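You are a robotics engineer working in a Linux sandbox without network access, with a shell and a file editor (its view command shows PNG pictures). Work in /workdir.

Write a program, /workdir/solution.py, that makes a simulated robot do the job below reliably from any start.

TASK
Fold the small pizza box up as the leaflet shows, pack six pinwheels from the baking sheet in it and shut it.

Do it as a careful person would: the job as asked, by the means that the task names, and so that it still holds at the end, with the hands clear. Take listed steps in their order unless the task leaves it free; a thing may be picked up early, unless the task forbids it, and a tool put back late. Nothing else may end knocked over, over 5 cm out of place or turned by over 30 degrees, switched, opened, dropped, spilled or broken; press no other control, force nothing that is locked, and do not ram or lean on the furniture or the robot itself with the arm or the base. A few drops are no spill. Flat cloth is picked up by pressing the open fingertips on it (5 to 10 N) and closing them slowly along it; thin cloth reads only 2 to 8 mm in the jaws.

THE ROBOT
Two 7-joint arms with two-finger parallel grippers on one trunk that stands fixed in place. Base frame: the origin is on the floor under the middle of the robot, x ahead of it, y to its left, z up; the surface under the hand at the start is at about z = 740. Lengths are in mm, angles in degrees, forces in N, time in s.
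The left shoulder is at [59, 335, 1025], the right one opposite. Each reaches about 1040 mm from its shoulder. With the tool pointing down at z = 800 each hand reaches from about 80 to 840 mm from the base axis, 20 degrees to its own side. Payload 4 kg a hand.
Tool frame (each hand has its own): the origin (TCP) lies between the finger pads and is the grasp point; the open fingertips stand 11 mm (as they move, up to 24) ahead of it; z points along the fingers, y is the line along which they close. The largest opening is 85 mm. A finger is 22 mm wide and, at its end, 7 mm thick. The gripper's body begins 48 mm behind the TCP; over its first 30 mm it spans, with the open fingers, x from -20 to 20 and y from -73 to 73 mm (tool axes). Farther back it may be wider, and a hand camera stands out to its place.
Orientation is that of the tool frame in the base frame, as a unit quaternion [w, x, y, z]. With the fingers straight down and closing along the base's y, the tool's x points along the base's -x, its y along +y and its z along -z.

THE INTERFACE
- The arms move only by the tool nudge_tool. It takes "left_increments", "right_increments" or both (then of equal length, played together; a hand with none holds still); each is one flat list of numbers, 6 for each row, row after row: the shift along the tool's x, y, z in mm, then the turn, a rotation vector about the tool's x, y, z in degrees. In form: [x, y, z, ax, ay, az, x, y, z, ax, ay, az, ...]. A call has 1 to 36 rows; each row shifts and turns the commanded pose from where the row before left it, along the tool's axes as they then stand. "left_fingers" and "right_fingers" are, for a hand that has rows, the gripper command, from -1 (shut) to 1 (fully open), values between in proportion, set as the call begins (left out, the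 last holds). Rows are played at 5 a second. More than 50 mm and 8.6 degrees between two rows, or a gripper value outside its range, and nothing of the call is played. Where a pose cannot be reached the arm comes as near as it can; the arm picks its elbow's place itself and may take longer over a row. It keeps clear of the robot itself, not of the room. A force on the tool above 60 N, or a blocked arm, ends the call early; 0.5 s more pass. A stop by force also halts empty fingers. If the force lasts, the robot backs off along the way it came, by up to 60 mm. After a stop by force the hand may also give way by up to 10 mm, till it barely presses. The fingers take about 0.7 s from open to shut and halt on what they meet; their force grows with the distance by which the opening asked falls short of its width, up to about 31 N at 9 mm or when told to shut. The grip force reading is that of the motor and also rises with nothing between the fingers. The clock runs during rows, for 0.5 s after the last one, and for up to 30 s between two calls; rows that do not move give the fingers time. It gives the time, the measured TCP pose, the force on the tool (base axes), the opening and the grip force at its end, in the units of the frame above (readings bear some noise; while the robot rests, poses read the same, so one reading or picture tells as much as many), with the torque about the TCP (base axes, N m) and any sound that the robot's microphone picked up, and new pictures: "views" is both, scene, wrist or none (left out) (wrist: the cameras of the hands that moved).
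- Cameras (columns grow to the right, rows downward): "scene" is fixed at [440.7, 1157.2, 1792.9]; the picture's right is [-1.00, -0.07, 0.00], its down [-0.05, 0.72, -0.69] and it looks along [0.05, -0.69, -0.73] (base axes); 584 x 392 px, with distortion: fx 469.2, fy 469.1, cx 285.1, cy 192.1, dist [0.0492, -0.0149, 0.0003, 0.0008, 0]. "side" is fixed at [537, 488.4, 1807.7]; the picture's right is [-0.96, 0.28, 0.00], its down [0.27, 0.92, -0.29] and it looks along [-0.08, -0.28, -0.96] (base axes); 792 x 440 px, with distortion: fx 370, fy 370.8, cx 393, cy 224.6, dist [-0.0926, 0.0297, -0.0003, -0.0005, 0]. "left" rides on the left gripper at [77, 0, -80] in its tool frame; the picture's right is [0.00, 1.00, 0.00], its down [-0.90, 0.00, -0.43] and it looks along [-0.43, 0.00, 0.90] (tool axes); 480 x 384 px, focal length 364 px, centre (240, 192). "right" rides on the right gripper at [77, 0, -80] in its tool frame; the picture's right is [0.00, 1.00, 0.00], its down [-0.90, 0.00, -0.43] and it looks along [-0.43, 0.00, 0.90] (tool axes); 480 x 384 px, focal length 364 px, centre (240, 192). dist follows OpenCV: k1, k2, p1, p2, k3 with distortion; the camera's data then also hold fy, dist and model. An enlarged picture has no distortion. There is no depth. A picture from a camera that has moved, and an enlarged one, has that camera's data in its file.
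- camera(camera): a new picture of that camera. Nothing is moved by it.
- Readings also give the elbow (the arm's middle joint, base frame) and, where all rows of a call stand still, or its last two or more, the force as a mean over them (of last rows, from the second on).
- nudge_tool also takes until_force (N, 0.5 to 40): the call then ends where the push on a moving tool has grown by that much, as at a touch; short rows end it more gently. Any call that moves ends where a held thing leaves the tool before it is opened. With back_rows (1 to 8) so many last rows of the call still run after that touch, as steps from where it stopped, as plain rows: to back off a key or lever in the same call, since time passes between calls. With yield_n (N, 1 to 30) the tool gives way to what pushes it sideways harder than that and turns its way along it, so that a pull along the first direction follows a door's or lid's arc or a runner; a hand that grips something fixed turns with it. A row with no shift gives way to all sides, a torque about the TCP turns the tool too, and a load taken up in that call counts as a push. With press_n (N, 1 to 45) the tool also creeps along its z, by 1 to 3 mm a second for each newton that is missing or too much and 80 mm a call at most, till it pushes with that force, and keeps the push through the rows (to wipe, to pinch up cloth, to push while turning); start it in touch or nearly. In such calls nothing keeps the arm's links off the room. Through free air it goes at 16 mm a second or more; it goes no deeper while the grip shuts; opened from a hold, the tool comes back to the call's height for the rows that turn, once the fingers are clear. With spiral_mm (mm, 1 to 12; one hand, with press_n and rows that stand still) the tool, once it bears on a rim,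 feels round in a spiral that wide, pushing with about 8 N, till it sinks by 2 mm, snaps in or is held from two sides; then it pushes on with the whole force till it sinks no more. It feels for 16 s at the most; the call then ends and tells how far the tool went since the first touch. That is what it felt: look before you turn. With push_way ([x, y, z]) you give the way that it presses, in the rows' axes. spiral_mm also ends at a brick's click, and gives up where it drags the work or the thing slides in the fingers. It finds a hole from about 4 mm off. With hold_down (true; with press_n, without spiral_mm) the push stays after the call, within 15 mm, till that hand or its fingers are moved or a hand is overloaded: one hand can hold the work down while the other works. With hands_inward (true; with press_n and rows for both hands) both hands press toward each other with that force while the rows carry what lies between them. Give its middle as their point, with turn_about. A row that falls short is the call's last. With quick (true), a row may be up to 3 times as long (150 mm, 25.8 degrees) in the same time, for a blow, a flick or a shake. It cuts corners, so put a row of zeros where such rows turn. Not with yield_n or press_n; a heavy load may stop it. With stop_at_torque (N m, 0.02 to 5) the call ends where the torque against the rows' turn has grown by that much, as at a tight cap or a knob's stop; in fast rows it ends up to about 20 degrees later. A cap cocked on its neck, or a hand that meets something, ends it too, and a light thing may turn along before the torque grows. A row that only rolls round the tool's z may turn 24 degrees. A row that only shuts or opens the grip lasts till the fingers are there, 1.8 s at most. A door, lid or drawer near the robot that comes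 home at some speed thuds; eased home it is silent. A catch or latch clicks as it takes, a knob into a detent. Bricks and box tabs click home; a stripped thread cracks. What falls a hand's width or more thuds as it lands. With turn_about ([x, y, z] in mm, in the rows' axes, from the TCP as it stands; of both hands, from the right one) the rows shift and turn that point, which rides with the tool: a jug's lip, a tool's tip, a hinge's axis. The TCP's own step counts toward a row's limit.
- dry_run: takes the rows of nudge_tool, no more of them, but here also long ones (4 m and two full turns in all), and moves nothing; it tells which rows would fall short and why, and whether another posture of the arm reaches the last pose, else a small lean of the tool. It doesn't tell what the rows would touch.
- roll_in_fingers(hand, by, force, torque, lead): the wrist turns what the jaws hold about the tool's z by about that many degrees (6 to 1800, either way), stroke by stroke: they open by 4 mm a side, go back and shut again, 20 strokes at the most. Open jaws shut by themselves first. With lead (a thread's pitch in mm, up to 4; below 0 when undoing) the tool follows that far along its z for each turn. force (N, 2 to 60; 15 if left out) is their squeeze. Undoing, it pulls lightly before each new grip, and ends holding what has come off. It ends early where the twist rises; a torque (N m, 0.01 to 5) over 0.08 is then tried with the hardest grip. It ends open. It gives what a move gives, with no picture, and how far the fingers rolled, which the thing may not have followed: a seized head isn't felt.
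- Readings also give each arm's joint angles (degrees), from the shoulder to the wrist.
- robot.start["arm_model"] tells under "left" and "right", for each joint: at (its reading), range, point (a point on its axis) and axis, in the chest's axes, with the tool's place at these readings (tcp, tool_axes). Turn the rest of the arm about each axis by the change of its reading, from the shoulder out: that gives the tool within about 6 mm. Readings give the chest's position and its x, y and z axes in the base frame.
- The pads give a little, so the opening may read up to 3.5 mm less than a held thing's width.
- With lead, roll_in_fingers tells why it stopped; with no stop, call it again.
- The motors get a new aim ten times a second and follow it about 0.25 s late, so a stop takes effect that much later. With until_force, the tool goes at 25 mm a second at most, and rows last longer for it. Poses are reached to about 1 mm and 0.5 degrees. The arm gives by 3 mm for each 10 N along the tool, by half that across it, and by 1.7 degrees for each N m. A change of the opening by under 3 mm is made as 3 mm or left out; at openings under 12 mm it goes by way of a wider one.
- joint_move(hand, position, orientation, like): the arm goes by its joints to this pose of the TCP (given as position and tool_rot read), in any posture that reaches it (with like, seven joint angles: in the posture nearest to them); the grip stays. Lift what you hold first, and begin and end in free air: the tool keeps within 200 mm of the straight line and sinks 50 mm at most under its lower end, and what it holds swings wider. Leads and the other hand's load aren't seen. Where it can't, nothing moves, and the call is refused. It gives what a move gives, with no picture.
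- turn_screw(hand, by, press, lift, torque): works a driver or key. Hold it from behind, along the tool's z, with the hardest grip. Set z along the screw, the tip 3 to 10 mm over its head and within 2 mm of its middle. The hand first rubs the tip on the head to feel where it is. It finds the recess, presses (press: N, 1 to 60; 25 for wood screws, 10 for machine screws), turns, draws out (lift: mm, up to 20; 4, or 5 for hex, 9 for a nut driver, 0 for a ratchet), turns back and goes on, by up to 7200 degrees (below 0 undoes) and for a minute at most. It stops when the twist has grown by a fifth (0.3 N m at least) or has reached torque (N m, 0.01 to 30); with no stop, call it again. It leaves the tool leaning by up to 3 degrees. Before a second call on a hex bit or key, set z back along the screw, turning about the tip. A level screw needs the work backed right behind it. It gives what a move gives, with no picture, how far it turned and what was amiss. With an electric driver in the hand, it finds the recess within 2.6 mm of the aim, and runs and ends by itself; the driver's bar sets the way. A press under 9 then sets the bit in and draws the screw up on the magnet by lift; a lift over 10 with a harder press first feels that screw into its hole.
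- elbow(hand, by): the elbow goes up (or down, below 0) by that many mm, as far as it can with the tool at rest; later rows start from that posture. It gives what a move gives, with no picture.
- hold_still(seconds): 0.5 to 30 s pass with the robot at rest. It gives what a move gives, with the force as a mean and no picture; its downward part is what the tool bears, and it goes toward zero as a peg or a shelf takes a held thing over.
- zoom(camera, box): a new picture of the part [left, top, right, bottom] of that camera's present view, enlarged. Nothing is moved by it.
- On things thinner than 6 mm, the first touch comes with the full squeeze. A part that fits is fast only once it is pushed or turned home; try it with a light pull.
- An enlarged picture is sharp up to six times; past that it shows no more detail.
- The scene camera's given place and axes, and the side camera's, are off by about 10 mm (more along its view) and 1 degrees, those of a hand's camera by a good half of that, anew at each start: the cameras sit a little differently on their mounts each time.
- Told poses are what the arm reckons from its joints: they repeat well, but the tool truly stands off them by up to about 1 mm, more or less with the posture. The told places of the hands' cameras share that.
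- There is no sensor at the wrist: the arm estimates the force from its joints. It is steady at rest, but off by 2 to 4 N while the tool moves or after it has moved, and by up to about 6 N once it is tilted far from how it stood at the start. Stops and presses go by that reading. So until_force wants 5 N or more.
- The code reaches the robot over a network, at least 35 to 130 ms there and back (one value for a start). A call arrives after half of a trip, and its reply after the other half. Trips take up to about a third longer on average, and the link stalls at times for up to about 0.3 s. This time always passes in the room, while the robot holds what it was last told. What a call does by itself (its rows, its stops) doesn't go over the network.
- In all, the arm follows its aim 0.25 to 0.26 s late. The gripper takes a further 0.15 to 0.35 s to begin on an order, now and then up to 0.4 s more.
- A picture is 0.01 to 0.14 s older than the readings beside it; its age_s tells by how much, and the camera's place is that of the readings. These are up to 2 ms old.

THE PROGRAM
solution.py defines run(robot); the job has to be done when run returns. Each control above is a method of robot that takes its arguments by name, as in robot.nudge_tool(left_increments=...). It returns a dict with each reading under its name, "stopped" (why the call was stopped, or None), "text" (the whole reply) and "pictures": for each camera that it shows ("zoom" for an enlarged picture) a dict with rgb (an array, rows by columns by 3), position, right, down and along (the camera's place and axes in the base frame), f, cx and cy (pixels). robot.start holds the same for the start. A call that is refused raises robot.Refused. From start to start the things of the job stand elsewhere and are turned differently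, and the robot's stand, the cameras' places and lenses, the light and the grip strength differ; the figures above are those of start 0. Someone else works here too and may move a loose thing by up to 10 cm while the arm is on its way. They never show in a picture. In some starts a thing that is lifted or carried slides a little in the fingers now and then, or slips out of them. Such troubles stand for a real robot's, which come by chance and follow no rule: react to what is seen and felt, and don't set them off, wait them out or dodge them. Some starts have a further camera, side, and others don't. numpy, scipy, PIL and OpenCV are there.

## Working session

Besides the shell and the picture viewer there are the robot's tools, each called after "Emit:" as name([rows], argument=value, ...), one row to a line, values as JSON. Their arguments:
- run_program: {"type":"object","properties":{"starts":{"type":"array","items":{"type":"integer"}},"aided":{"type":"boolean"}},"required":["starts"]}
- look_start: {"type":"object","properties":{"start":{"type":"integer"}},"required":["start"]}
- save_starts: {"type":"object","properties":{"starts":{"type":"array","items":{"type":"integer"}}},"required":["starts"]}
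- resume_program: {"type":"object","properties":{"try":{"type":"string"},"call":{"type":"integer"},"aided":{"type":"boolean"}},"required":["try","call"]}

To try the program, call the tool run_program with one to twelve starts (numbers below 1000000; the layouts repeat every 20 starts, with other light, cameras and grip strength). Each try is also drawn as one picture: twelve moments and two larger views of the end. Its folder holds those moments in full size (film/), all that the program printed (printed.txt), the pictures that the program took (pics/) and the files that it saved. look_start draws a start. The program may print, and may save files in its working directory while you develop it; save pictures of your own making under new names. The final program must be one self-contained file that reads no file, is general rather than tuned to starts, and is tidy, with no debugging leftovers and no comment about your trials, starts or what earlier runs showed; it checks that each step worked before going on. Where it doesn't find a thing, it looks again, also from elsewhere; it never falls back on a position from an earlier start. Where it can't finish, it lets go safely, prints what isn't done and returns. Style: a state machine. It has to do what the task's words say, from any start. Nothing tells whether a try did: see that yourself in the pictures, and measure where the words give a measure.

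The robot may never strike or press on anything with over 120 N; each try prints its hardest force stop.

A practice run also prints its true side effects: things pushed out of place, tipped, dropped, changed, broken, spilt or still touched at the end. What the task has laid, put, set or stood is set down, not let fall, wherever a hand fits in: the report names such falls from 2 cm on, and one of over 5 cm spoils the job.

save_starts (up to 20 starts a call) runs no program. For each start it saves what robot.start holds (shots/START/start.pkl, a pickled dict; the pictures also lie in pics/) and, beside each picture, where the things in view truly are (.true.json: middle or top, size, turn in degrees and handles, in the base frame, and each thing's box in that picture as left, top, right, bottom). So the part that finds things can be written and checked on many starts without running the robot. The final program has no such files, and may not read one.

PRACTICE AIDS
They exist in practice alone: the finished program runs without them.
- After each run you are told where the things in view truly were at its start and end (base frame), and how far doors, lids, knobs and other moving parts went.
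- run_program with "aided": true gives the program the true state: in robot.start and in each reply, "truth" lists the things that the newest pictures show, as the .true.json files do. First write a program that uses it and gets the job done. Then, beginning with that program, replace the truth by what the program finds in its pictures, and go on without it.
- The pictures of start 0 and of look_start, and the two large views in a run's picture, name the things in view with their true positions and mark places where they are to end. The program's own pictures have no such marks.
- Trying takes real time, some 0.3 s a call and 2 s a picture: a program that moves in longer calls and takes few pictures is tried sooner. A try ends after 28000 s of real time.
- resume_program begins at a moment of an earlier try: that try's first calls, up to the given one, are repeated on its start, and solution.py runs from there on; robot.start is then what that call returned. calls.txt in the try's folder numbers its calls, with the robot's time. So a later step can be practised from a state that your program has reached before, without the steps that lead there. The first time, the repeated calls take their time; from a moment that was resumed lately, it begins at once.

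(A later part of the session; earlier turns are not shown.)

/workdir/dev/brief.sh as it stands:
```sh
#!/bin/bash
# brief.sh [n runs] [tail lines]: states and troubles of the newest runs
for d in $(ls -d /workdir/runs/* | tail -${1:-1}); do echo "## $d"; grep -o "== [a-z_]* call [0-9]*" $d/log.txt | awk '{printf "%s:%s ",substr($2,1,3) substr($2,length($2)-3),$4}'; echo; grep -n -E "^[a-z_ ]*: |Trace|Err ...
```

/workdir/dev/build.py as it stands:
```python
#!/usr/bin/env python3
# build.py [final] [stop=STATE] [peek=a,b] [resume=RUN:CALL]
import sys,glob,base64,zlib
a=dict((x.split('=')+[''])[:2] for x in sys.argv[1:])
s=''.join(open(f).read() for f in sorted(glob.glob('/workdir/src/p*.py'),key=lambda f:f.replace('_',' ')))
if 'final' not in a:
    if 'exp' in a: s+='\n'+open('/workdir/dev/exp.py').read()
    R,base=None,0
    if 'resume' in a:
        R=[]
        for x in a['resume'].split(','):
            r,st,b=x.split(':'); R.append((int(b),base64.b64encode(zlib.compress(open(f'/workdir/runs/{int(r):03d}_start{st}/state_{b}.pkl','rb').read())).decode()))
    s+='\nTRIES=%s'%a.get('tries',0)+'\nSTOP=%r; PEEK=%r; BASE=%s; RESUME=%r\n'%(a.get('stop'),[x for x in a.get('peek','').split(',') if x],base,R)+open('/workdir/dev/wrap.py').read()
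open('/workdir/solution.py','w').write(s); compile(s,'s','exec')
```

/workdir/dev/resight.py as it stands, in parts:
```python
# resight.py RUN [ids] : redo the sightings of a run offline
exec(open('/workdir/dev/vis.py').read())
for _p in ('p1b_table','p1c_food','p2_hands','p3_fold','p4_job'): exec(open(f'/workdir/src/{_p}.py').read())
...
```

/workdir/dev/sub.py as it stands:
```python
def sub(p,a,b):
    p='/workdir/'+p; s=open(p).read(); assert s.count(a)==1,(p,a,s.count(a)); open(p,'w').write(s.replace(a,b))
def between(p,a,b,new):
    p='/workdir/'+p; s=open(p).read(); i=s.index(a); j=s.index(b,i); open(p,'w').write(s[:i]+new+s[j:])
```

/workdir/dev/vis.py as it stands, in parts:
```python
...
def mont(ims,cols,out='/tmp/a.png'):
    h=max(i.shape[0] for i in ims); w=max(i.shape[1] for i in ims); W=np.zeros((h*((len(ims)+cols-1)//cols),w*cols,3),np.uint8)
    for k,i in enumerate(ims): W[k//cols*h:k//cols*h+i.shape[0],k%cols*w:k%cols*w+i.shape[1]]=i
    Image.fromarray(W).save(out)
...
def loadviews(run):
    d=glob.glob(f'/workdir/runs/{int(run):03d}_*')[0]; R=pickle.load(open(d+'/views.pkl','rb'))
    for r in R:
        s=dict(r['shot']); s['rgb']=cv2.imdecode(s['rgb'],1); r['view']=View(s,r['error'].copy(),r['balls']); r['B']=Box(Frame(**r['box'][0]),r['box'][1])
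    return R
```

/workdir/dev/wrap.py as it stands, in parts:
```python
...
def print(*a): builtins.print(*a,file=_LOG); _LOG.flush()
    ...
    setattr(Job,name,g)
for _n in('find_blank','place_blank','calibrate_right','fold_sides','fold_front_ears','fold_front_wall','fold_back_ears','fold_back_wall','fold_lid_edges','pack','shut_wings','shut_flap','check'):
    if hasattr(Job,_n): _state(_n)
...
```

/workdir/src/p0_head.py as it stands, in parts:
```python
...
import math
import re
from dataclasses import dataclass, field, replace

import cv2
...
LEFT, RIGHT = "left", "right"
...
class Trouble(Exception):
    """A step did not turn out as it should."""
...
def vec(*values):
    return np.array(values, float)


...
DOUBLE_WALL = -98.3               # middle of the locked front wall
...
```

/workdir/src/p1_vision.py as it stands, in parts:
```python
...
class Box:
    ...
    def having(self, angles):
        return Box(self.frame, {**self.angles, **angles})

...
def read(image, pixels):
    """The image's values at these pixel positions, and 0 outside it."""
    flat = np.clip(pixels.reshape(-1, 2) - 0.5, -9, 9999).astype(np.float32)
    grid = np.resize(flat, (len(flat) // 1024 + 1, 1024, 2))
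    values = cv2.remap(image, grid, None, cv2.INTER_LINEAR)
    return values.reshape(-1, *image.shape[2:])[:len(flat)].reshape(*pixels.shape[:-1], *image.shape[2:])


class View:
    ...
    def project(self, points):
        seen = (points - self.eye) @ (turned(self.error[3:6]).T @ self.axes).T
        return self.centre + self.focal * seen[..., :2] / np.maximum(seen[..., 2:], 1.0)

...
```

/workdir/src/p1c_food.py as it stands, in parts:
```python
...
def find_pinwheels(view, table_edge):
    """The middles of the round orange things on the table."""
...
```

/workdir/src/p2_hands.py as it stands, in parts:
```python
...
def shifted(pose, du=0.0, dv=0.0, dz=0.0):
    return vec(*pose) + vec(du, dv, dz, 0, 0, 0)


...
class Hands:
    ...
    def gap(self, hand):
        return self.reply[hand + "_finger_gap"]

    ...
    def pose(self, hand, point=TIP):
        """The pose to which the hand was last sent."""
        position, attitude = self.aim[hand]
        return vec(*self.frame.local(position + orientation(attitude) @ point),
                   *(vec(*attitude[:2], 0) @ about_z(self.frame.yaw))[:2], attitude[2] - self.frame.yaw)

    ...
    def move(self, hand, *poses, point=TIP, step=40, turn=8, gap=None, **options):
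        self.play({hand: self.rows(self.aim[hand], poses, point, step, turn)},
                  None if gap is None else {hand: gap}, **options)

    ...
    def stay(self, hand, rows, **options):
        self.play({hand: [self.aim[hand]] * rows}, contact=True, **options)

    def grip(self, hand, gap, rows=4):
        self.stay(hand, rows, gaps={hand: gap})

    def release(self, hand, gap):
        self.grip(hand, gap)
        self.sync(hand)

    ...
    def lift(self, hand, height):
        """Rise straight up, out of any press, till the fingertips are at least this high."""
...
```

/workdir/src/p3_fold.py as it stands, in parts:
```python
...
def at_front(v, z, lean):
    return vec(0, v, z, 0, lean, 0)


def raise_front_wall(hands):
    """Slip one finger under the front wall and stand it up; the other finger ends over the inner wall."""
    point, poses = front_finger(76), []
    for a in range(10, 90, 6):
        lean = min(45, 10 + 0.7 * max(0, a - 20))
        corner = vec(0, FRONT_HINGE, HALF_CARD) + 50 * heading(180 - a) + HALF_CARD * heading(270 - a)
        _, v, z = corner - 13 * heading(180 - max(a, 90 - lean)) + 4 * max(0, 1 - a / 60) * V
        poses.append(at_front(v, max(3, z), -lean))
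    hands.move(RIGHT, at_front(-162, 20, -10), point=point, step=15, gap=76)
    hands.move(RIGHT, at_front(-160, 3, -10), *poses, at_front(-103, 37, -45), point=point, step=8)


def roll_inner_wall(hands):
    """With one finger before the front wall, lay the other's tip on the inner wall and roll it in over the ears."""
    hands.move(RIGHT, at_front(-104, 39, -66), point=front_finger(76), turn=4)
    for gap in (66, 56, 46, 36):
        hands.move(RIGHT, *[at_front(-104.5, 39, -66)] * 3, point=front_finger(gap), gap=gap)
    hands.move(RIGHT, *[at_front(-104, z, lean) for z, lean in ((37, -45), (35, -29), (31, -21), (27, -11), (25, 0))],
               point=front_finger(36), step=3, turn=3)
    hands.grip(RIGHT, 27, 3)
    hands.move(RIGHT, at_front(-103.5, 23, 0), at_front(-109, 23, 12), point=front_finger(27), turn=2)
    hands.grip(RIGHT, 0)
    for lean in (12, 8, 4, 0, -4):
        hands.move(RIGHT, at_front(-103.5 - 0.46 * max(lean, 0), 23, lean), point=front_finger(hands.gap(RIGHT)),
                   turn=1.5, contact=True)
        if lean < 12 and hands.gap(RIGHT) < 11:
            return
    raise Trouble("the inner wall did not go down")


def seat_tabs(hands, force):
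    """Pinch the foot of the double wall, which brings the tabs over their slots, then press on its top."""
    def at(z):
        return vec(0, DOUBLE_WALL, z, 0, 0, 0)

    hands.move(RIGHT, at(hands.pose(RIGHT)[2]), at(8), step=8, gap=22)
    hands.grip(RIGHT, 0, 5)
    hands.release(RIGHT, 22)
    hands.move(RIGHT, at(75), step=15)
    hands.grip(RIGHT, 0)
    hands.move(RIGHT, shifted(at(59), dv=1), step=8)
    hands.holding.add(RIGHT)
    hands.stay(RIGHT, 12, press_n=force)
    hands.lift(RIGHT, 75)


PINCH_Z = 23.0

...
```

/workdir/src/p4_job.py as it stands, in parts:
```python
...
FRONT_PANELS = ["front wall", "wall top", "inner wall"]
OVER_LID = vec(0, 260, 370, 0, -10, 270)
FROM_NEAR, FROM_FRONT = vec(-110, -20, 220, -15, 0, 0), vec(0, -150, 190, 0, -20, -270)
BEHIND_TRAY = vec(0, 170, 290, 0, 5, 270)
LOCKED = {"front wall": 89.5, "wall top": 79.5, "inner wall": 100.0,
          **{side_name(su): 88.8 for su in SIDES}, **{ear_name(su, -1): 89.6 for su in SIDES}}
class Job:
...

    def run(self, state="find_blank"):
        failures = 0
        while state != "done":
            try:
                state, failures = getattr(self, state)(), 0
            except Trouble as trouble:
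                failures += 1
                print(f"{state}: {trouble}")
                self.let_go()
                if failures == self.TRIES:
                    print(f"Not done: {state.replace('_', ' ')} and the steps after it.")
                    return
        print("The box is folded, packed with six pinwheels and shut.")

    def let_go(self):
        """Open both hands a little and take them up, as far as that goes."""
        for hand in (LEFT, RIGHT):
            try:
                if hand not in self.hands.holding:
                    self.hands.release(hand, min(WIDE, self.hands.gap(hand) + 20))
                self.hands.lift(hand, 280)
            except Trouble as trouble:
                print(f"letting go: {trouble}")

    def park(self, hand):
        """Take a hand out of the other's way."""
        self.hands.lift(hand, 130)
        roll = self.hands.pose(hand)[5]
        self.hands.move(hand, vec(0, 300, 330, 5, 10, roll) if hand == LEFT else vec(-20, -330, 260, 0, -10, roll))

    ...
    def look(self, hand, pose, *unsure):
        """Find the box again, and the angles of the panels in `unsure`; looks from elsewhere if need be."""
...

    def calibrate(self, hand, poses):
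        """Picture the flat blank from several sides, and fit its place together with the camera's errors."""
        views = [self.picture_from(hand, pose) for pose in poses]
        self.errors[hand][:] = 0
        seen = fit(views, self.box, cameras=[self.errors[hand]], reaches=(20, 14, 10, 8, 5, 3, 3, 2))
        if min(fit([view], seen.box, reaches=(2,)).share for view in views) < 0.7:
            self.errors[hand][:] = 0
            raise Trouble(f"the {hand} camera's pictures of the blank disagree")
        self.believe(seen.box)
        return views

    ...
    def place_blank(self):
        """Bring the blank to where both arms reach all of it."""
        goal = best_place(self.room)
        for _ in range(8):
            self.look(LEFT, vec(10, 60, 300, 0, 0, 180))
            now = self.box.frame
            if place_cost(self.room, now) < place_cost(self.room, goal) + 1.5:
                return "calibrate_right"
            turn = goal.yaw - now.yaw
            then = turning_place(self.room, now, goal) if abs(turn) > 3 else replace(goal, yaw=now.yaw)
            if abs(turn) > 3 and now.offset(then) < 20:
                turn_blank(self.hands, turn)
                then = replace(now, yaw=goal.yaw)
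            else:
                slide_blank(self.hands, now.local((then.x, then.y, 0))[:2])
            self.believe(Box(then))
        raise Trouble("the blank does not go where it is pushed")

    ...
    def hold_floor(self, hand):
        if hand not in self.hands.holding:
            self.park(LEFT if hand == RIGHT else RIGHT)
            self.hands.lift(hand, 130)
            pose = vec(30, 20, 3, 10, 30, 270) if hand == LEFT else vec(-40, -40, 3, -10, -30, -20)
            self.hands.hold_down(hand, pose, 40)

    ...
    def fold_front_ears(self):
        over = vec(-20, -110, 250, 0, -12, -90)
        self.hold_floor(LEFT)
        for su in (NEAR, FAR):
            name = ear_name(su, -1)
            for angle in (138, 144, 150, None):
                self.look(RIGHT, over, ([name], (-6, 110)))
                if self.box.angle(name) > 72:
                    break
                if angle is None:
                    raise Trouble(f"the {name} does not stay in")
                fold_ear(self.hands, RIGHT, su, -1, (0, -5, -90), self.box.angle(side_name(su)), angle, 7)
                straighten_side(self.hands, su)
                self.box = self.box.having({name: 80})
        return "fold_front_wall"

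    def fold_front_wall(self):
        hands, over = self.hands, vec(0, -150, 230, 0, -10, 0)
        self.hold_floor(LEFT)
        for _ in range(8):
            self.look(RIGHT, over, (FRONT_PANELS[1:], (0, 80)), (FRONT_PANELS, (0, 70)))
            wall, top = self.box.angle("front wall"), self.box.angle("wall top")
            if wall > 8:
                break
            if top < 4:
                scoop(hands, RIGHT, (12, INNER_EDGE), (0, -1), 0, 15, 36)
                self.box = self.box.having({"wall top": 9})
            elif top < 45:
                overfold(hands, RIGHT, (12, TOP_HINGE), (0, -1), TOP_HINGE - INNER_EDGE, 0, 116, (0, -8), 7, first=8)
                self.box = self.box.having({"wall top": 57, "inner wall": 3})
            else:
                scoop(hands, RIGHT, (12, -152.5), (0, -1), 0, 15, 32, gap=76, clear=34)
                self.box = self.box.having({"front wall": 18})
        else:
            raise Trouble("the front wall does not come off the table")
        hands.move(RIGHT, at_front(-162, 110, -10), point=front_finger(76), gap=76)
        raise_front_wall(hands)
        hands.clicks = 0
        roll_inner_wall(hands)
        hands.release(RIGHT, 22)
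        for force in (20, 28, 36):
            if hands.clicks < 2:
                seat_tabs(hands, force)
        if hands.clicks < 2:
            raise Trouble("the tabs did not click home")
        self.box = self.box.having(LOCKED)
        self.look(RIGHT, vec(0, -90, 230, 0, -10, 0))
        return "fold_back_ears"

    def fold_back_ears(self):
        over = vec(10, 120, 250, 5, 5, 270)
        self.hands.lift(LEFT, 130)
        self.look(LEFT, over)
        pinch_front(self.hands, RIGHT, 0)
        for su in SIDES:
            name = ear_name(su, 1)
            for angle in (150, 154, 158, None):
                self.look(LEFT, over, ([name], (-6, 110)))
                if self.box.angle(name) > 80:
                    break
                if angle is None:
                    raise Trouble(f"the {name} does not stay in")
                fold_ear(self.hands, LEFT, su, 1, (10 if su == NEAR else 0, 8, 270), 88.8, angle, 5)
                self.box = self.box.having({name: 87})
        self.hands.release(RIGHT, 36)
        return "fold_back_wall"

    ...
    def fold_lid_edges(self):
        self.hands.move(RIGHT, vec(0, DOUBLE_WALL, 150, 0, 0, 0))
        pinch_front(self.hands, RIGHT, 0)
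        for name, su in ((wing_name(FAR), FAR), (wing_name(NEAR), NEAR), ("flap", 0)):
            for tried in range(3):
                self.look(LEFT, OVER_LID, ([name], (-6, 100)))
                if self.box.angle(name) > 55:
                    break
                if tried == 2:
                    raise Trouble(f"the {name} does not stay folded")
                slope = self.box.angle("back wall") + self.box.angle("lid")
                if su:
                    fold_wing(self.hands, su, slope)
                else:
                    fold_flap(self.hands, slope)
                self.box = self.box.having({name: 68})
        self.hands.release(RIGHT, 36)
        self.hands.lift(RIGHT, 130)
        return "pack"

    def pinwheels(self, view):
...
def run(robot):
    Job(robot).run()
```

```bash
cd /workdir && python3 - <<'E'
exec(open('/workdir/dev/sub.py').read())
between('src/p4_job.py','    def run(self, state','    def let_go','''    def run(self, state="find_blank"):
        entries, troubled = Counter(), False
        while state != "done" and entries[state] < self.TRIES:
            entries[state] += 1
            try:
                if troubled and state != "find_blank":
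                    self.find_box_again()
                state, troubled = getattr(self, state)(), False
            except Trouble as trouble:
                print(f"{state}: {trouble}")
                troubled = True
                self.let_go()
        if state == "done":
            print("The box is folded, packed with six pinwheels and shut.")
        else:
            self.let_go()
            print(f"Not done: {state.replace('_', ' ')} and the steps after it.")

''')
sub('src/p0_head.py','import re\n','import re\nfrom collections import Counter\n')
sub('src/p4_job.py','''    def calibrate(self, hand, poses):''','''    def find_box_again(self):
        self.park(RIGHT)
        self.look(LEFT, OVERVIEW)

    def calibrate(self, hand, poses):''')
sub('src/p4_job.py','self.look(LEFT, vec(10, 60, 300, 0, 0, 180))','self.look(LEFT, OVERVIEW)')
sub('src/p4_job.py','OVER_LID = ','OVERVIEW = vec(10, 60, 300, 0, 0, 180)\nOVER_LID = ')
sub('src/p4_job.py','"wall top": 79.5, "inner wall": 100.0','"wall top": 85.0, "inner wall": 94.0')
sub('src/p4_job.py','''        return "fold_front_wall"

    def fold_front_wall(self):
''','''        return "lift_front_wall"

    def lift_front_wall(self):
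        """Crease the wall's top while it lies on the table, then get the wall itself off the table."""
''')
sub('src/p4_job.py','''            if wall > 8:
                break
''','''            if wall > 8:
                return "roll_front_wall"
''')
between('src/p4_job.py','''        else:
            raise Trouble("the front wall does not come off''','    def fold_back_ears','''        raise Trouble("the front wall does not come off the table")

    def roll_front_wall(self):
        self.hold_floor(LEFT)
        self.hands.clicks = 0
        raise_front_wall(self.hands)
        roll_inner_wall(self.hands)
        self.box = self.box.having(LOCKED)
        return "lock_front_wall"

    def lock_front_wall(self):
        self.hold_floor(LEFT)
        for force in (20, 28, 36):
            if self.hands.clicks < 2:
                if not align_tabs(self.hands):
                    return "roll_front_wall"
                press_tabs(self.hands, force)
        if not self.hands.clicks:
            raise Trouble("the tabs did not click home")
        return "fold_back_ears"

''')
sub('src/p3_fold.py','''    hands.move(RIGHT, at_front(-162, 20, -10), point=point, step=15, gap=76)
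''','''    hands.move(RIGHT, at_front(-162, 110, -10), point=point, gap=76)
    hands.move(RIGHT, at_front(-162, 20, -10), point=point, step=15)
''')
sub('src/p3_fold.py','''        if lean < 12 and hands.gap(RIGHT) < 11:
            return
''','''        if lean < 12 and hands.gap(RIGHT) < 11:
            hands.release(RIGHT, 22)
            return
''')
between('src/p3_fold.py','def seat_tabs','PINCH_Z =','''def at_double_wall(z):
    return vec(0, DOUBLE_WALL, z, 0, 0, 0)


def align_tabs(hands):
    """Pinch the foot of the double wall, which brings the tabs over their slots.  Tells whether it is double."""
    hands.move(RIGHT, at_double_wall(min(75, hands.pose(RIGHT)[2])), gap=22)
    hands.move(RIGHT, at_double_wall(8), step=8)
    hands.grip(RIGHT, 0, 5)
    double = 7.5 < hands.gap(RIGHT) < 12
    hands.release(RIGHT, 22)
    hands.move(RIGHT, at_double_wall(75), step=15)
    return double


def press_tabs(hands, force):
    """Press on the top of the double wall, so that the tabs go into their slots."""
    hands.grip(RIGHT, 0)
    hands.move(RIGHT, shifted(at_double_wall(59), dv=1), step=8)
    hands.holding.add(RIGHT)
    hands.stay(RIGHT, 12, press_n=force)
    hands.lift(RIGHT, 75)


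''')
sub('src/p4_job.py','''        self.hands.lift(LEFT, 130)
        self.look(LEFT, over)
''','''        self.hands.lift(RIGHT, 130)
        self.look(LEFT, over)
''')
sub('dev/wrap.py',"'fold_front_wall',","'lift_front_wall','roll_front_wall','lock_front_wall',")
sub('dev/brief.sh','substr($2,1,3) substr($2,length($2)-3)','substr($2,1,2) substr($2,6,2) substr($2,length($2)-1)')
E
python3 dev/build.py tries=2
```

```text
(no output)
```

Emit:
run_program(starts=[0,2,12,6], aided=true)

```text
start 0: the program ran to its end; ended at 1246 s after 827 calls; force stops 0; side effects: pz pinwheel was dropped, not set down; pinwheel was let fall 21 cm into its place; picture: runs/067_start0/film.png
truly, at the start (base frame, mm): small pizza box middle [429.0, 259.0, 741.0], turned 9.0 degrees; pinwheel middle [538.0, -51.0, 755.0], turned 8.0 degrees; small pizza box inside top [429.0, 260.0, 743.0], turned 9.0 degrees; pinwheel middle [683.0, -155.0, 755.0], turned 129.0 degrees; pinwheel middle [614.0, -192.0, 755.0], turned 73.0 degrees; pinwheel middle [645.0, -84.0, 755.0], turned 19.0 degrees; pinwheel middle [607.0, -14.0, 755.0], turned 126.0 degrees; pinwheel middle [576.0, -121.0, 755.0], turned -148.0 degrees; small pizza box right side middle [549.0, 277.0, 741.0], turned to 0.0 degrees (shut 90.0, open 0.0); small pizza box front wall middle [448.0, 134.0, 741.0], turned to -0.0 degrees (shut 90.0, open 0.0); small pizza box right front ear middle [568.0, 151.0, 741.0], turned to -0.0 degrees (shut 90.0, open 0.0); small pizza box wall top middle [453.0, 106.0, 741.0], turned to -0.0 degrees (shut 90.0, open 0.0); small pizza box inner wall middle [457.0, 79.0, 741.0], turned to 0.0 degrees (shut 90.0, open 0.0); small pizza box back wall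 middle [410.0, 384.0, 741.0], turned to -0.0 degrees (shut 90.0, open 0.0); small pizza box right back ear middle [530.0, 401.0, 741.0], turned to 0.0 degrees (shut 90.0, open 0.0); small pizza box left side middle [310.0, 241.0, 741.0], turned to 0.0 degrees (shut 90.0, open 0.0)
truly, at the end (base frame, mm): small pizza box middle [462.0, 136.0, 741.0], turned 2.0 degrees; pinwheel middle [512.0, -91.0, 760.0], turned 169.0 degrees; small pizza box inside top [462.0, 138.0, 743.0], turned 2.0 degrees; pinwheel middle [683.0, -155.0, 755.0], turned 129.0 degrees; pinwheel middle [614.0, -192.0, 755.0], turned 73.0 degrees; pinwheel middle [645.0, -84.0, 755.0], turned 19.0 degrees; pinwheel middle [576.0, -121.0, 755.0], turned -148.0 degrees; pinwheel middle [538.0, -51.0, 755.0], turned 8.0 degrees; small pizza box lid flap middle [453.0, 447.0, 879.0], turned to 67.6 degrees (shut 90.0, open 0.0); small pizza box lid middle [455.0, 365.0, 813.0], turned to -1.4 degrees (shut 90.0, open 0.0); small pizza box left lid wing middle [355.0, 356.0, 830.0], turned to 63.5 degrees (shut 90.0, open 0.0); small pizza box right lid wing middle [555.0, 362.0, 830.0], turned to 66.5 degrees (shut 90.0, open 0.0); small pizza box wall top middle [465.0, 38.0, 791.0], turned to 85.7 degrees (shut 90.0, open 0.0); small pizza box right front ear middle [533.0, 40.0, 766.0], turned to 89.6 degrees (shut 90.0, open 0.0); small pizza box front wall middle [466.0, 35.0, 766.0], turned to 89.4 degrees (shut 90.0, open 0.0); small pizza box inner wall middle [465.0, 42.0, 767.0], turned to 93.5 degrees (shut 90.0, open 0.0)
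truly, parts that move: small pizza box right side turns from 90 (shut) to 0 (open) degrees: 0 at the start, 0 to 143.3 on the way, 89.5 at the end; small pizza box front wall turns from 90 (shut) to 0 (open) degrees: -0 at the start, -0.1 to 90.6 on the way, 89.4 at the end; small pizza box right front ear turns from 90 (shut) to 0 (open) degrees: -0 at the start, -20.1 to 133.8 on the way, 89.6 at the end; small pizza box wall top turns from 90 (shut) to 0 (open) degrees: -0 at the start, -0 to 98.9 on the way, 85.7 at the end; small pizza box inner wall turns from 90 (shut) to 0 (open) degrees: 0 at the start, -0.1 to 111.2 on the way, 93.5 at the end; small pizza box back wall turns from 90 (shut) to 0 (open) degrees: -0 at the start, -0 to 85.6 on the way, 30.2 at the end; small pizza box right back ear turns from 90 (shut) to 0 (open) degrees: 0 at the start, -20.1 to 146.5 on the way, 85.1 at the end; small pizza box left side turns from 90 (shut) to 0 (open) degrees: 0 at the start, 0 to 140.4 on the way, 89 at the end

start 2: the program ran to its end; ended at 350 s after 178 calls; force stops 0; side effects: none; picture: runs/067_start2/film.png
truly, at the start (base frame, mm): small pizza box middle [546.0, 216.0, 741.0], turned 30.0 degrees; pinwheel middle [683.0, -251.0, 755.0], turned -59.0 degrees; small pizza box inside top [545.0, 218.0, 743.0], turned 30.0 degrees; pinwheel middle [724.0, -147.0, 755.0], turned 27.0 degrees; pinwheel middle [693.0, -73.0, 755.0], turned -112.0 degrees; pinwheel middle [652.0, -177.0, 755.0], turned -167.0 degrees; pinwheel middle [621.0, -104.0, 755.0], turned -56.0 degrees; pinwheel middle [755.0, -220.0, 755.0], turned -178.0 degrees; small pizza box left side middle [441.0, 156.0, 741.0], turned to 0.0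 degrees (shut 90.0, open 0.0); small pizza box back wall middle [484.0, 326.0, 741.0], turned to -0.0 degrees (shut 90.0, open 0.0); small pizza box left back ear middle [379.0, 266.0, 741.0], turned to 0.0 degrees (shut 90.0, open 0.0); small pizza box front wall middle [609.0, 106.0, 741.0], turned to -0.0 degrees (shut 90.0, open 0.0); small pizza box right side middle [651.0, 276.0, 741.0], turned to 0.0 degrees (shut 90.0, open 0.0); small pizza box left front ear middle [504.0, 46.0, 741.0], turned to 0.0 degrees (shut 90.0, open 0.0); small pizza box wall top middle [622.0, 82.0, 741.0], turned to -0.0 degrees (shut 90.0, open 0.0); small pizza box right back ear middle [589.0, 385.0, 741.0], turned to 0.0 degrees (shut 90.0, open 0.0)
truly, at the end (base frame, mm): small pizza box middle [556.0, 164.0, 742.0], turned 7.0 degrees; pinwheel middle [684.0, -253.0, 755.0], turned -59.0 degrees; small pizza box inside top [556.0, 166.0, 743.0], turned 7.0 degrees; pinwheel middle [725.0, -149.0, 755.0], turned 27.0 degrees; pinwheel middle [694.0, -75.0, 755.0], turned -112.0 degrees; pinwheel middle [653.0, -179.0, 755.0], turned -167.0 degrees; pinwheel middle [622.0, -105.0, 755.0], turned -56.0 degrees; pinwheel middle [756.0, -222.0, 755.0], turned -178.0 degrees; small pizza box right side middle [655.0, 176.0, 766.0], turned to 82.3 degrees (shut 90.0, open 0.0); small pizza box right back ear middle [640.0, 301.0, 766.0], turned to -0.7 degrees (shut 90.0, open 0.0); small pizza box left side middle [458.0, 153.0, 766.0], turned to 84.3 degrees (shut 90.0, open 0.0); small pizza box back wall middle [541.0, 290.0, 742.0], turned to 0.0 degrees (shut 90.0, open 0.0); small pizza box left back ear middle [442.0, 277.0, 766.0], turned to -2.7 degrees (shut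 90.0, open 0.0); small pizza box left front ear middle [498.0, 53.0, 769.0], turned to 79.9 degrees (shut 90.0, open 0.0); baking sheet middle [689.0, -164.0, 744.0], turned -157.0 degrees; small pizza box right front ear middle [670.0, 49.0, 766.0], turned to -0.7 degrees (shut 90.0, open 0.0)
truly, parts that move: small pizza box left side turns from 90 (shut) to 0 (open) degrees: 0 at the start, 0 to 141.8 on the way, 84.3 at the end; small pizza box back wall turns from 90 (shut) to 0 (open) degrees: -0 at the start, -0 to -0 on the way, 0 at the end; small pizza box left back ear turns from 90 (shut) to 0 (open) degrees: 0 at the start, -15.7 to 0 on the way, -2.7 at the end; small pizza box front wall turns from 90 (shut) to 0 (open) degrees: -0 at the start, -0 to 0.1 on the way, 0.1 at the end; small pizza box right side turns from 90 (shut) to 0 (open) degrees: 0 at the start, 0 to 139.2 on the way, 82.3 at the end; small pizza box left front ear turns from 90 (shut) to 0 (open) degrees: 0 at the start, -15.8 to 136.4 on the way, 79.9 at the end; small pizza box wall top turns from 90 (shut) to 0 (open) degrees: -0 at the start, -0 to -0 on the way, 0 at the end; small pizza box right back ear turns from 90 (shut) to 0 (open) degrees: 0 at the start, -9.6 to 0 on the way, -0.7 at the end

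start 12: the program ran to its end; ended at 1166 s after 725 calls; force stops 0; side effects: none; picture: runs/067_start12/film.png
truly, at the start (base frame, mm): small pizza box middle [331.0, 171.0, 741.0], turned 4.0 degrees; pinwheel middle [397.0, -261.0, 755.0], turned 149.0 degrees; small pizza box inside top [331.0, 173.0, 743.0], turned 4.0 degrees; pinwheel middle [499.0, -215.0, 755.0], turned -157.0 degrees; pinwheel middle [426.0, -186.0, 755.0], turned -101.0 degrees; pinwheel middle [440.0, -364.0, 755.0], turned 138.0 degrees; pinwheel middle [469.0, -289.0, 755.0], turned -18.0 degrees; pinwheel middle [367.0, -335.0, 755.0], turned -104.0 degrees; small pizza box right front ear middle [460.0, 52.0, 741.0], turned to -0.0 degrees (shut 90.0, open 0.0); small pizza box right side middle [452.0, 179.0, 741.0], turned to 0.0 degrees (shut 90.0, open 0.0); small pizza box front wall middle [339.0, 45.0, 741.0], turned to -0.0 degrees (shut 90.0, open 0.0); small pizza box wall top middle [341.0, 17.0, 741.0], turned to -0.0 degrees (shut 90.0, open 0.0); small pizza box inner wall middle [343.0, -10.0, 741.0], turned to 0.0 degrees (shut 90.0, open 0.0); baking sheet middle [433.0, -275.0, 744.0], turned 158.0 degrees; pizza box leaflet middle [745.0, 107.0, 873.0], turned -78.0 degrees; box of yellow cornmeal middle [835.0, -380.0, 825.0], turned -100.0 degrees
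truly, at the end (base frame, mm): small pizza box middle [420.0, 116.0, 741.0], turned 6.0 degrees; pinwheel middle [470.0, 160.0, 754.0], turned -100.0 degrees; small pizza box inside top [420.0, 118.0, 743.0], turned 6.0 degrees; pinwheel middle [415.0, 156.0, 754.0], turned -156.0 degrees; pinwheel middle [362.0, 149.0, 754.0], turned 149.0 degrees; pinwheel middle [478.0, 93.0, 754.0], turned -20.0 degrees; pinwheel middle [421.0, 87.0, 754.0], turned -104.0 degrees; pinwheel middle [369.0, 82.0, 754.0], turned -73.0 degrees; baking sheet middle [433.0, -276.0, 744.0], turned 158.0 degrees; small pizza box wall top middle [430.0, 18.0, 791.0], turned to 82.7 degrees (shut 90.0, open 0.0); small pizza box front wall middle [431.0, 15.0, 766.0], turned to 89.5 degrees (shut 90.0, open 0.0); small pizza box inner wall middle [430.0, 22.0, 767.0], turned to 96.4 degrees (shut 90.0, open 0.0); small pizza box left front ear middle [363.0, 11.0, 766.0], turned to 89.6 degrees (shut 90.0, open 0.0); small pizza box lid flap middle [429.0, 25.0, 765.0], turned to 88.5 degrees (shut 90.0, open 0.0); small pizza box right front ear middle [497.0, 25.0, 766.0], turned to 89.6 degrees (shut 90.0, open 0.0); small pizza box back wall middle [410.0, 217.0, 766.0], turned to 89.8 degrees (shut 90.0, open 0.0)
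truly, parts that move: small pizza box right front ear turns from 90 (shut) to 0 (open) degrees: -0 at the start, -12.6 to 135.3 on the way, 89.6 at the end; small pizza box right side turns from 90 (shut) to 0 (open) degrees: 0 at the start, 0 to 140.6 on the way, 88.9 at the end; small pizza box front wall turns from 90 (shut) to 0 (open) degrees: -0 at the start, -0.1 to 90.6 on the way, 89.5 at the end; small pizza box wall top turns from 90 (shut) to 0 (open) degrees: -0 at the start, -0 to 98.4 on the way, 82.7 at the end; small pizza box inner wall turns from 90 (shut) to 0 (open) degrees: 0 at the start, 0 to 111.8 on the way, 96.4 at the end; small pizza box right back ear turns from 90 (shut) to 0 (open) degrees: 0 at the start, -12.5 to 147.5 on the way, 89.6 at the end; small pizza box back wall turns from 90 (shut) to 0 (open) degrees: -0 at the start, -0 to 90.3 on the way, 89.8 at the end; small pizza box left front ear turns from 90 (shut) to 0 (open) degrees: -0 at the start, -17.3 to 137.8 on the way, 89.6 at the end

start 6: the program ran to its end; ended at 1168 s after 801 calls; force stops 0; side effects: pz pinwheel was dropped, not set down; picture: runs/067_start6/film.png
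truly, at the start (base frame, mm): small pizza box middle [376.0, 48.0, 741.0], turned 1.0 degrees; pinwheel middle [476.0, -429.0, 755.0], turned -42.0 degrees; small pizza box inside top [376.0, 50.0, 743.0], turned 1.0 degrees; pinwheel middle [373.0, -307.0, 755.0], turned -39.0 degrees; pinwheel middle [535.0, -379.0, 755.0], turned -161.0 degrees; pinwheel middle [484.0, -318.0, 755.0], turned 44.0 degrees; pinwheel middle [424.0, -368.0, 755.0], turned -150.0 degrees; pinwheel middle [433.0, -257.0, 755.0], turned -95.0 degrees; small pizza box front wall middle [378.0, -78.0, 741.0], turned to -0.0 degrees (shut 90.0, open 0.0); small pizza box wall top middle [379.0, -106.0, 741.0], turned to -0.0 degrees (shut 90.0, open 0.0); small pizza box left side middle [255.0, 46.0, 741.0], turned to 0.0 degrees (shut 90.0, open 0.0); small pizza box right side middle [497.0, 50.0, 741.0], turned to 0.0 degrees (shut 90.0, open 0.0); small pizza box inner wall middle [379.0, -134.0, 741.0], turned to 0.0 degrees (shut 90.0, open 0.0); baking sheet middle [454.0, -343.0, 744.0], turned -140.0 degrees; small pizza box left front ear middle [257.0, -82.0, 741.0], turned to -0.0 degrees (shut 90.0, open 0.0); small pizza box right front ear middle [499.0, -77.0, 741.0], turned to -0.0 degrees (shut 90.0, open 0.0)
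truly, at the end (base frame, mm): small pizza box middle [439.0, 135.0, 741.0], turned 6.0 degrees; pinwheel middle [511.0, 12.0, 763.0], turned -104.0 degrees; small pizza box inside top [439.0, 137.0, 743.0], turned 6.0 degrees; pinwheel middle [489.0, 179.0, 754.0], turned -36.0 degrees; pinwheel middle [441.0, 105.0, 754.0], turned 32.0 degrees; pinwheel middle [436.0, 171.0, 754.0], turned -148.0 degrees; pinwheel middle [376.0, 166.0, 754.0], turned -158.0 degrees; pinwheel middle [496.0, 111.0, 754.0], turned 20.0 degrees; small pizza box lid flap middle [408.0, 447.0, 877.0], turned to 65.8 degrees (shut 90.0, open 0.0); small pizza box lid middle [416.0, 364.0, 811.0], turned to -1.5 degrees (shut 90.0, open 0.0); small pizza box left lid wing middle [316.0, 348.0, 828.0], turned to 63.4 degrees (shut 90.0, open 0.0); small pizza box right lid wing middle [516.0, 368.0, 828.0], turned to 65.0 degrees (shut 90.0, open 0.0); small pizza box wall top middle [450.0, 37.0, 791.0], turned to 85.1 degrees (shut 90.0, open 0.0); small pizza box right front ear middle [517.0, 44.0, 767.0], turned to 89.6 degrees (shut 90.0, open 0.0); small pizza box inner wall middle [449.0, 41.0, 767.0], turned to 94.0 degrees (shut 90.0, open 0.0); small pizza box front wall middle [450.0, 34.0, 766.0], turned to 89.4 degrees (shut 90.0, open 0.0)
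truly, parts that move: small pizza box front wall turns from 90 (shut) to 0 (open) degrees: -0 at the start, -0.1 to 90.6 on the way, 89.4 at the end; small pizza box wall top turns from 90 (shut) to 0 (open) degrees: -0 at the start, -0 to 98.5 on the way, 85.1 at the end; small pizza box left side turns from 90 (shut) to 0 (open) degrees: 0 at the start, 0 to 143.9 on the way, 89 at the end; small pizza box right side turns from 90 (shut) to 0 (open) degrees: 0 at the start, 0 to 140.5 on the way, 89 at the end; small pizza box inner wall turns from 90 (shut) to 0 (open) degrees: 0 at the start, 0 to 112.2 on the way, 94 at the end; small pizza box left front ear turns from 90 (shut) to 0 (open) degrees: -0 at the start, -21.6 to 137 on the way, 89.6 at the end; small pizza box right front ear turns from 90 (shut) to 0 (open) degrees: -0 at the start, -12.5 to 137.4 on the way, 89.6 at the end; small pizza box right back ear turns from 90 (shut) to 0 (open) degrees: 0 at the start, -12.5 to 148 on the way, 85.5 at the end
```

```bash
cd /workdir && dev/brief.sh 4 1
```

```text
## /workdir/runs/067_start0
fiblnk:0 pl_bnk:17 caraht:56 fosies:66 fofrrs:128 lifrll:158 rofrll:206 lofrll:223 fobars:232 foball:266 folies:283 pack:336 pack:583 
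80:Not done: pack and the steps after it.
end call 827 t1245 real1499
## /workdir/runs/067_start12
fiblnk:0 pl_bnk:17 caraht:29 fosies:39 fofrrs:101 lifrll:131 rofrll:168 lofrll:186 fobars:195 foball:229 folies:246 pack:305 pack:618 shwigs:672 shflap:693 chck:716 
end call 725 t1166 real1566
## /workdir/runs/067_start2
fiblnk:0 pl_bnk:17 caraht:65 fosies:75 fofrrs:149 
24:fold_front_ears: the right hand did not get where it was sent
25:letting go: the right hand did not get where it was sent
26:fold_front_ears: the right hand did not get where it was sent
27:Not done: fold front ears and the steps after it.
end call 178 t350 real491
## /workdir/runs/067_start6
fiblnk:0 pl_bnk:17 caraht:29 fosies:39 fofrrs:101 lifrll:131 rofrll:168 lofrll:184 fobars:193 foball:227 folies:244 pack:303 pack:590 
92:Not done: pack and the steps after it.
end call 801 t1168 real1498
```

```bash
cd /workdir && sed -n '/== pack/,$p' runs/067_start0/log.txt | cut -c1-170 | head -40
```

```text
== pack call 336 t698 real1043
 v41 c340 l 0.80 0.37 460.0 135.9 1.9 d(-2 -0 -0)
 pw2/13 pw5/26 pw2/33 pw4/24 pw2/35 pw2/33 v47 c360 l 0.80 0.37 460.0 136.0 1.8 d(-2 -0 -0)
 pw2/14 pw6/1 pw2/3 -h v51 c381 l 0.79 0.37 460.0 136.0 1.8 d(-2 0 -0)
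 pw2/14 pw6/2 pw2/9 pw1/1 pw2/9 pw1/1 v57 c401 l 0.80 0.37 460.0 136.0 1.8 d(-2 -0 -0)
 pw1/14 pw6/2 pw2/10 pw1/2 pw2/36 pw3/34 v63 c421 l 0.80 0.37 460.0 136.0 1.8 d(-2 0 -0)
 pw1/14 pw6/2 pw2/10 pw1/1 pw1/2 pw4/42 v69 c441 l 0.80 0.37 460.0 136.0 1.8 d(-2 0 -0)
 pw1/14 pw6/2 pw2/8 pw1/1 pw2/11 pw1/2 v75 c461 l 0.81 0.37 460.2 135.8 1.9 d(-2 -0 -0)
 pw2/14 pw6/2 pw2/7 pw1/2 pw2/9 pw1/1 v81 c481 l 0.80 0.37 460.1 135.9 1.9 d(-2 -0 -0)
 pw1/14 pw6/2 pw2/9 pw1/1 pw2/11 pw1/1 v87 c501 l 0.80 0.37 460.1 135.8 1.9 d(-2 -0 -0)
 pw2/14 pw6/2 pw1/2 pw3/33 pw1/47 pw3/3 v93 c521 l 0.80 0.37 460.0 135.8 1.8 d(-2 -0 -0)
 pw1/14 pw6/2 pw2/11 pw1/2 pw2/11 pw1/1 v99 c541 l 0.81 0.36 460.1 135.7 1.9 d(-2 -0 -0)
 pw1/14 pw6/2 pw2/8 pw1/1 pw1/3 pw3/35 v105 c561 l 0.80 0.37 460.0 135.9 1.8 d(-2 -0 -0)
 pw1/14 pw6/2 pw2/8 pw1/2 pw2/10 pw1/2pack: not all six pinwheels are in the box
 v111 c583 l 0.93 0.36 461.3 136.1 2.1 d(-1 0 0)
== pack call 583 t966 real1280
 v112 c587 l 0.81 0.37 459.8 135.9 1.9 d(-2 -0 -0)
 pw1/14 pw6/2 pw2/9 pw1/2 pw2/9 pw1/2 v118 c607 l 0.82 0.36 459.7 135.6 1.9 d(-2 -0 -0)
 pw1/13 pw6/2 pw2/3 pw2/26 pw2/10 pw2/29 v124 c627 l 0.81 0.36 459.8 135.6 1.9 d(-2 -0 -0)
 pw1/14 pw6/2 pw2/11 pw2/32 pw2/12 pw2/32 v130 c647 l 0.81 0.36 459.7 135.6 1.9 d(-2 -0 -0)
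 pw1/13 pw6/2 pw2/11 pw2/31 pw2/10 pw2/31 v136 c667 l 0.80 0.36 459.7 135.6 1.9 d(-2 -0 -0)
 pw1/13 pw6/2 pw2/3 pw2/27 pw2/11 pw2/30 v142 c687 l 0.81 0.36 459.7 135.6 1.9 d(-2 -0 -0)
 pw2/13 pw6/2 pw2/11 pw2/31 pw1/2 pw4/41 v148 c707 l 0.81 0.36 459.7 135.7 1.9 d(-2 -0 -0)
 pw1/13 pw6/2 pw2/12 pw2/29 pw1/2 pw4/42 v154 c727 l 0.81 0.36 459.8 135.7 1.9 d(-2 -0 -0)
 pw1/13 pw6/2 pw2/3 pw2/30 pw1/2 pw4/40 v160 c747 l 0.81 0.36 459.8 135.6 1.9 d(-2 -0 -0)
 pw1/13 pw6/2 pw2/9 pw2/30 pw2/10 pw2/29 v166 c767 l 0.81 0.36 459.8 135.7 1.9 d(-2 -0 -0)
 pw1/13 pw6/2 pw2/3 pw2/28 pw2/8 pw2/29 v172 c787 l 0.81 0.36 459.8 135.6 1.9 d(-2 -0 -0)
 pw1/13 pw6/2 pw2/11 pw2/28 pw2/8 pw2/28 v178 c807 l 0.81 0.36 459.7 135.6 1.9 d(-2 -0 -0)
 pw1/13 pw6/2 pw2/9 pw2/32 pw2/3 pw2/27pack: not all six pinwheels are in the box
Not done: pack and the steps after it.
end call 827 t1245 real1499
```

```bash
cd /workdir && sed -n '/== pack/,$p' runs/067_start6/log.txt | cut -c1-150 | head -34; echo; sed -n '/== pack/,$p' runs/067_start12/log.txt | cut -c1-150 | head -34
```

```text
== pack call 303 t632 real959
 v39 c307 l 0.89 0.33 436.1 126.2 3.1 d(-1 -1 0)
 pw0/0 pw6/2 pw2/3 -h v43 c329 l 0.88 0.33 436.1 126.5 3.1 d(-1 -1 0)
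 pw0/0  heard 330 thud
 pw6/3 pw1/1 -h v47 c348 l 0.88 0.33 436.1 126.4 3.2 d(-1 -1 0)
 pw0/0  heard 349 thud
 pw5/2 pw3/34 H v51 c366 l 0.84 0.47 436.2 126.4 3.2 d(-1 -1 0)
 H v53 c376 l 0.88 0.33 436.1 126.4 3.1 d(-1 -1 0)
 pw2/2 pw4/2 pw2/3 -h v57 c398 l 0.88 0.33 436.1 126.4 3.1 d(-1 -1 0)
 pw2/2  heard 399 thud
 pw3/3 pw2/15 H v61 c418 l 0.86 0.43 436.1 126.4 3.1 d(-1 -1 0)
 H v63 c428 l 0.88 0.33 436.1 126.4 3.1 d(-1 -1 0)
 pw3/2 pw2/3 pw2/3 H v67 c446 l 0.87 0.39 436.2 126.4 3.1 d(-1 -1 0)
 H v69 c456 l 0.88 0.33 436.2 126.3 3.2 d(-1 -1 0)
 pw4/2 pw1/1 pw1/2 H v73 c476 l 0.86 0.37 436.3 126.5 3.2 d(-1 -0 0)
 -h v75 c483 l 0.88 0.33 436.1 126.6 3.1 d(-1 -0 0)
 pw4/2  heard 484 thud
 pw0/0 pw3/1 pw1/1 -h v80 c503 l 0.88 0.33 436.2 126.4 3.2 d(-1 -1 0)
 pw3/2  heard 504 thud
 pw3/2 pw1/0 pw1/3 -h v85 c525 l 0.89 0.33 436.3 127.0 3.3 d(-1 -0 0)
 pw3/2  heard 526 thud
 pw3/2 pw1/1 -h v89 c547 l 0.89 0.33 436.4 126.9 3.3 d(-1 -0 0)
 pw3/2  heard 548 thud
 pw3/1 pw1/0 -h v93 c568 l 0.89 0.33 436.4 127.0 3.3 d(-1 -0 0)
 pw3/2  heard 569 thud
 pw4/2 pw1/2 -hpack: not all six pinwheels are in the box
 v97 c590 l 0.97 0.33 436.5 127.6 3.3 d(-1 1 0)
== pack call 590 t947 real1299
 v98 c594 l 0.88 0.33 436.3 126.8 3.3 d(-1 -0 0)
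 pw4/14 pw2/1 pw1/1 H v102 c615 l 0.87 0.35 438.9 135.1 6.0 d(-0 0 -0)
 H v104 c625 l 0.86 0.33 438.9 135.1 5.9 d(-0 0 -0)
 pw4/2 pw1/1 pw1/0 -h v108 c644 l 0.86 0.32 438.9 135.2 5.9 d(-0 0 -0)
 pw4/2  heard 645 thud
 pw1/3 pw1/1 H v112 c664 l 0.87 0.37 438.9 135.0 5.9 d(-0 0 -0)

== pack call 305 t639 real990
 v39 c309 l 0.82 0.36 419.1 125.5 5.9 d(0 -0 -0)
 pw0/0 pw6/1 pw2/4 H v43 c329 l 0.76 0.55 420.3 124.8 6.2 d(1 -1 0)
 H v45 c339 l 0.82 0.36 419.0 125.6 5.9 d(0 -0 -0)
 pw1/1 pw5/1 pw2/2 -h v49 c359 l 0.82 0.37 418.8 126.0 5.8 d(-0 0 -0)
 pw1/1  heard 360 thud
 pw5/1 pw1/1 H v53 c375 l 0.80 0.45 418.7 125.7 5.8 d(-0 -0 -0)
 H v55 c385 l 0.82 0.37 418.9 126.0 5.8 d(-0 -0 -0)
 pw2/2 pw4/1 pw2/3 H v59 c406 l 0.78 0.40 418.6 125.9 5.8 d(-0 -0 -0)
 H v61 c416 l 0.80 0.37 418.8 126.0 5.8 d(-0 -0 -0)
 pw3/1 pw3/1 pw2/1 pw1/1 H v66 c439 l 0.72 0.42 418.7 126.0 5.8 d(-0 -0 -0)
 H v68 c449 l 0.79 0.37 418.8 126.0 5.8 d(-0 -0 -0)
 pw4/2 pw2/1 pw1/3 H v72 c467 l 0.68 0.40 418.7 125.8 5.8 d(-0 -0 -0)
 H v74 c477 l 0.74 0.37 418.7 125.9 5.8 d(-0 -0 -0)
 pw5/2 pw1/1 pw1/2 -h v78 c494 l 0.74 0.36 418.7 126.0 5.8 d(-0 0 -0)
 pw5/2  heard 495 thud
 pw1/2 pw1/2 -h v82 c519 l 0.74 0.37 418.7 126.0 5.8 d(-0 -0 -0)
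 pw5/2  heard 520 thud
 pw1/1 pw1/2 -h v86 c546 l 0.72 0.37 418.7 126.0 5.8 d(-0 -0 -0)
 pw5/2  heard 547 thud
 pw3/2 pw1/2 -h v90 c567 l 0.74 0.37 418.7 125.9 5.8 d(-0 -0 -0)
 pw5/2 pw3/2 pw2/2 pw1/5 -h v95 c592 l 0.72 0.37 418.7 126.0 5.7 d(-0 -0 -0)
 pw5/2  heard 593 thud
 pw6/1 pw1/1 pw1/0 -hpack: not all six pinwheels are in the box
 v100 c618 l 0.83 0.40 420.2 126.0 6.0 d(1 0 0)
== pack call 618 t993 real1362
 v101 c622 l 0.75 0.36 418.7 126.0 5.7 d(-0 0 -0)
 pw5/2 pw6/1 pw1/1 pw1/3 -h v106 c644 l 0.71 0.37 418.6 126.3 5.8 d(-0 0 -0)
 pw5/2  heard 645 thud
 pw6/3 pw1/2 H v110 c662 l 0.72 0.38 418.4 126.0 5.7 d(-1 0 -0)
 H v112 c672 l 0.72 0.36 418.5 126.2 5.8 d(-0 0 -0)
== shut_wings call 672 t1055 real1419
 v113 c676 l 0.74 0.57 419.4 125.7 5.8 d(0 -0 -0) BW=29/?
 v114 c690 r 1.00 0.29 421.2 115.8 5.7 d(1 -0 -0) LID=64/63 NBE=83/90 NW=95/87 FBE=84/90 FW=95/87
```

```bash
cd /workdir && python3 - <<'E'
exec(open('/workdir/dev/sub.py').read())
sub('dev/vis.py',"d=glob.glob(f'/workdir/runs/{int(run):03d}_*')[0]","r,_,st=str(run).partition(':'); d=glob.glob(f'/workdir/runs/{int(r):03d}_'+('start'+st if st else '*'))[0]")
E
cat > /tmp/t.py <<'E'
exec(open('/workdir/dev/vis.py').read())
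exec(open('/workdir/src/p1c_food.py').read())
ims=[]
def one(R,i,held):
    v=R[i]['view']; im=v.rgb.clip(0,255).astype(np.uint8).copy()
    if held:
        m=(v.rgb[...,0]>1.6*v.rgb[...,2]+4)&(v.rgb[...,0]>1.12*v.rgb[...,1]); im[m&(np.indices(m.shape).sum(0)%6==0)]=(0,0,255)
    else:
        for m in find_pinwheels(v,200): cv2.circle(im,tuple(int(x) for x in v.project(m)),7,(0,0,255),2)
        for p in R[i]['P']: cv2.circle(im,tuple(int(x) for x in v.project(np.array(p['centre'],float))),3,(0,255,0),-1)
    ims.append(im)
R=loadviews('67:6'); one(R,42,1); one(R,50,1); one(R,74,1)
R=loadviews('67:0'); one(R,43,0); one(R,53,0); one(R,54,0)
mont(ims,3)
E
python3 /tmp/t.py
```

```text
(no output)
```

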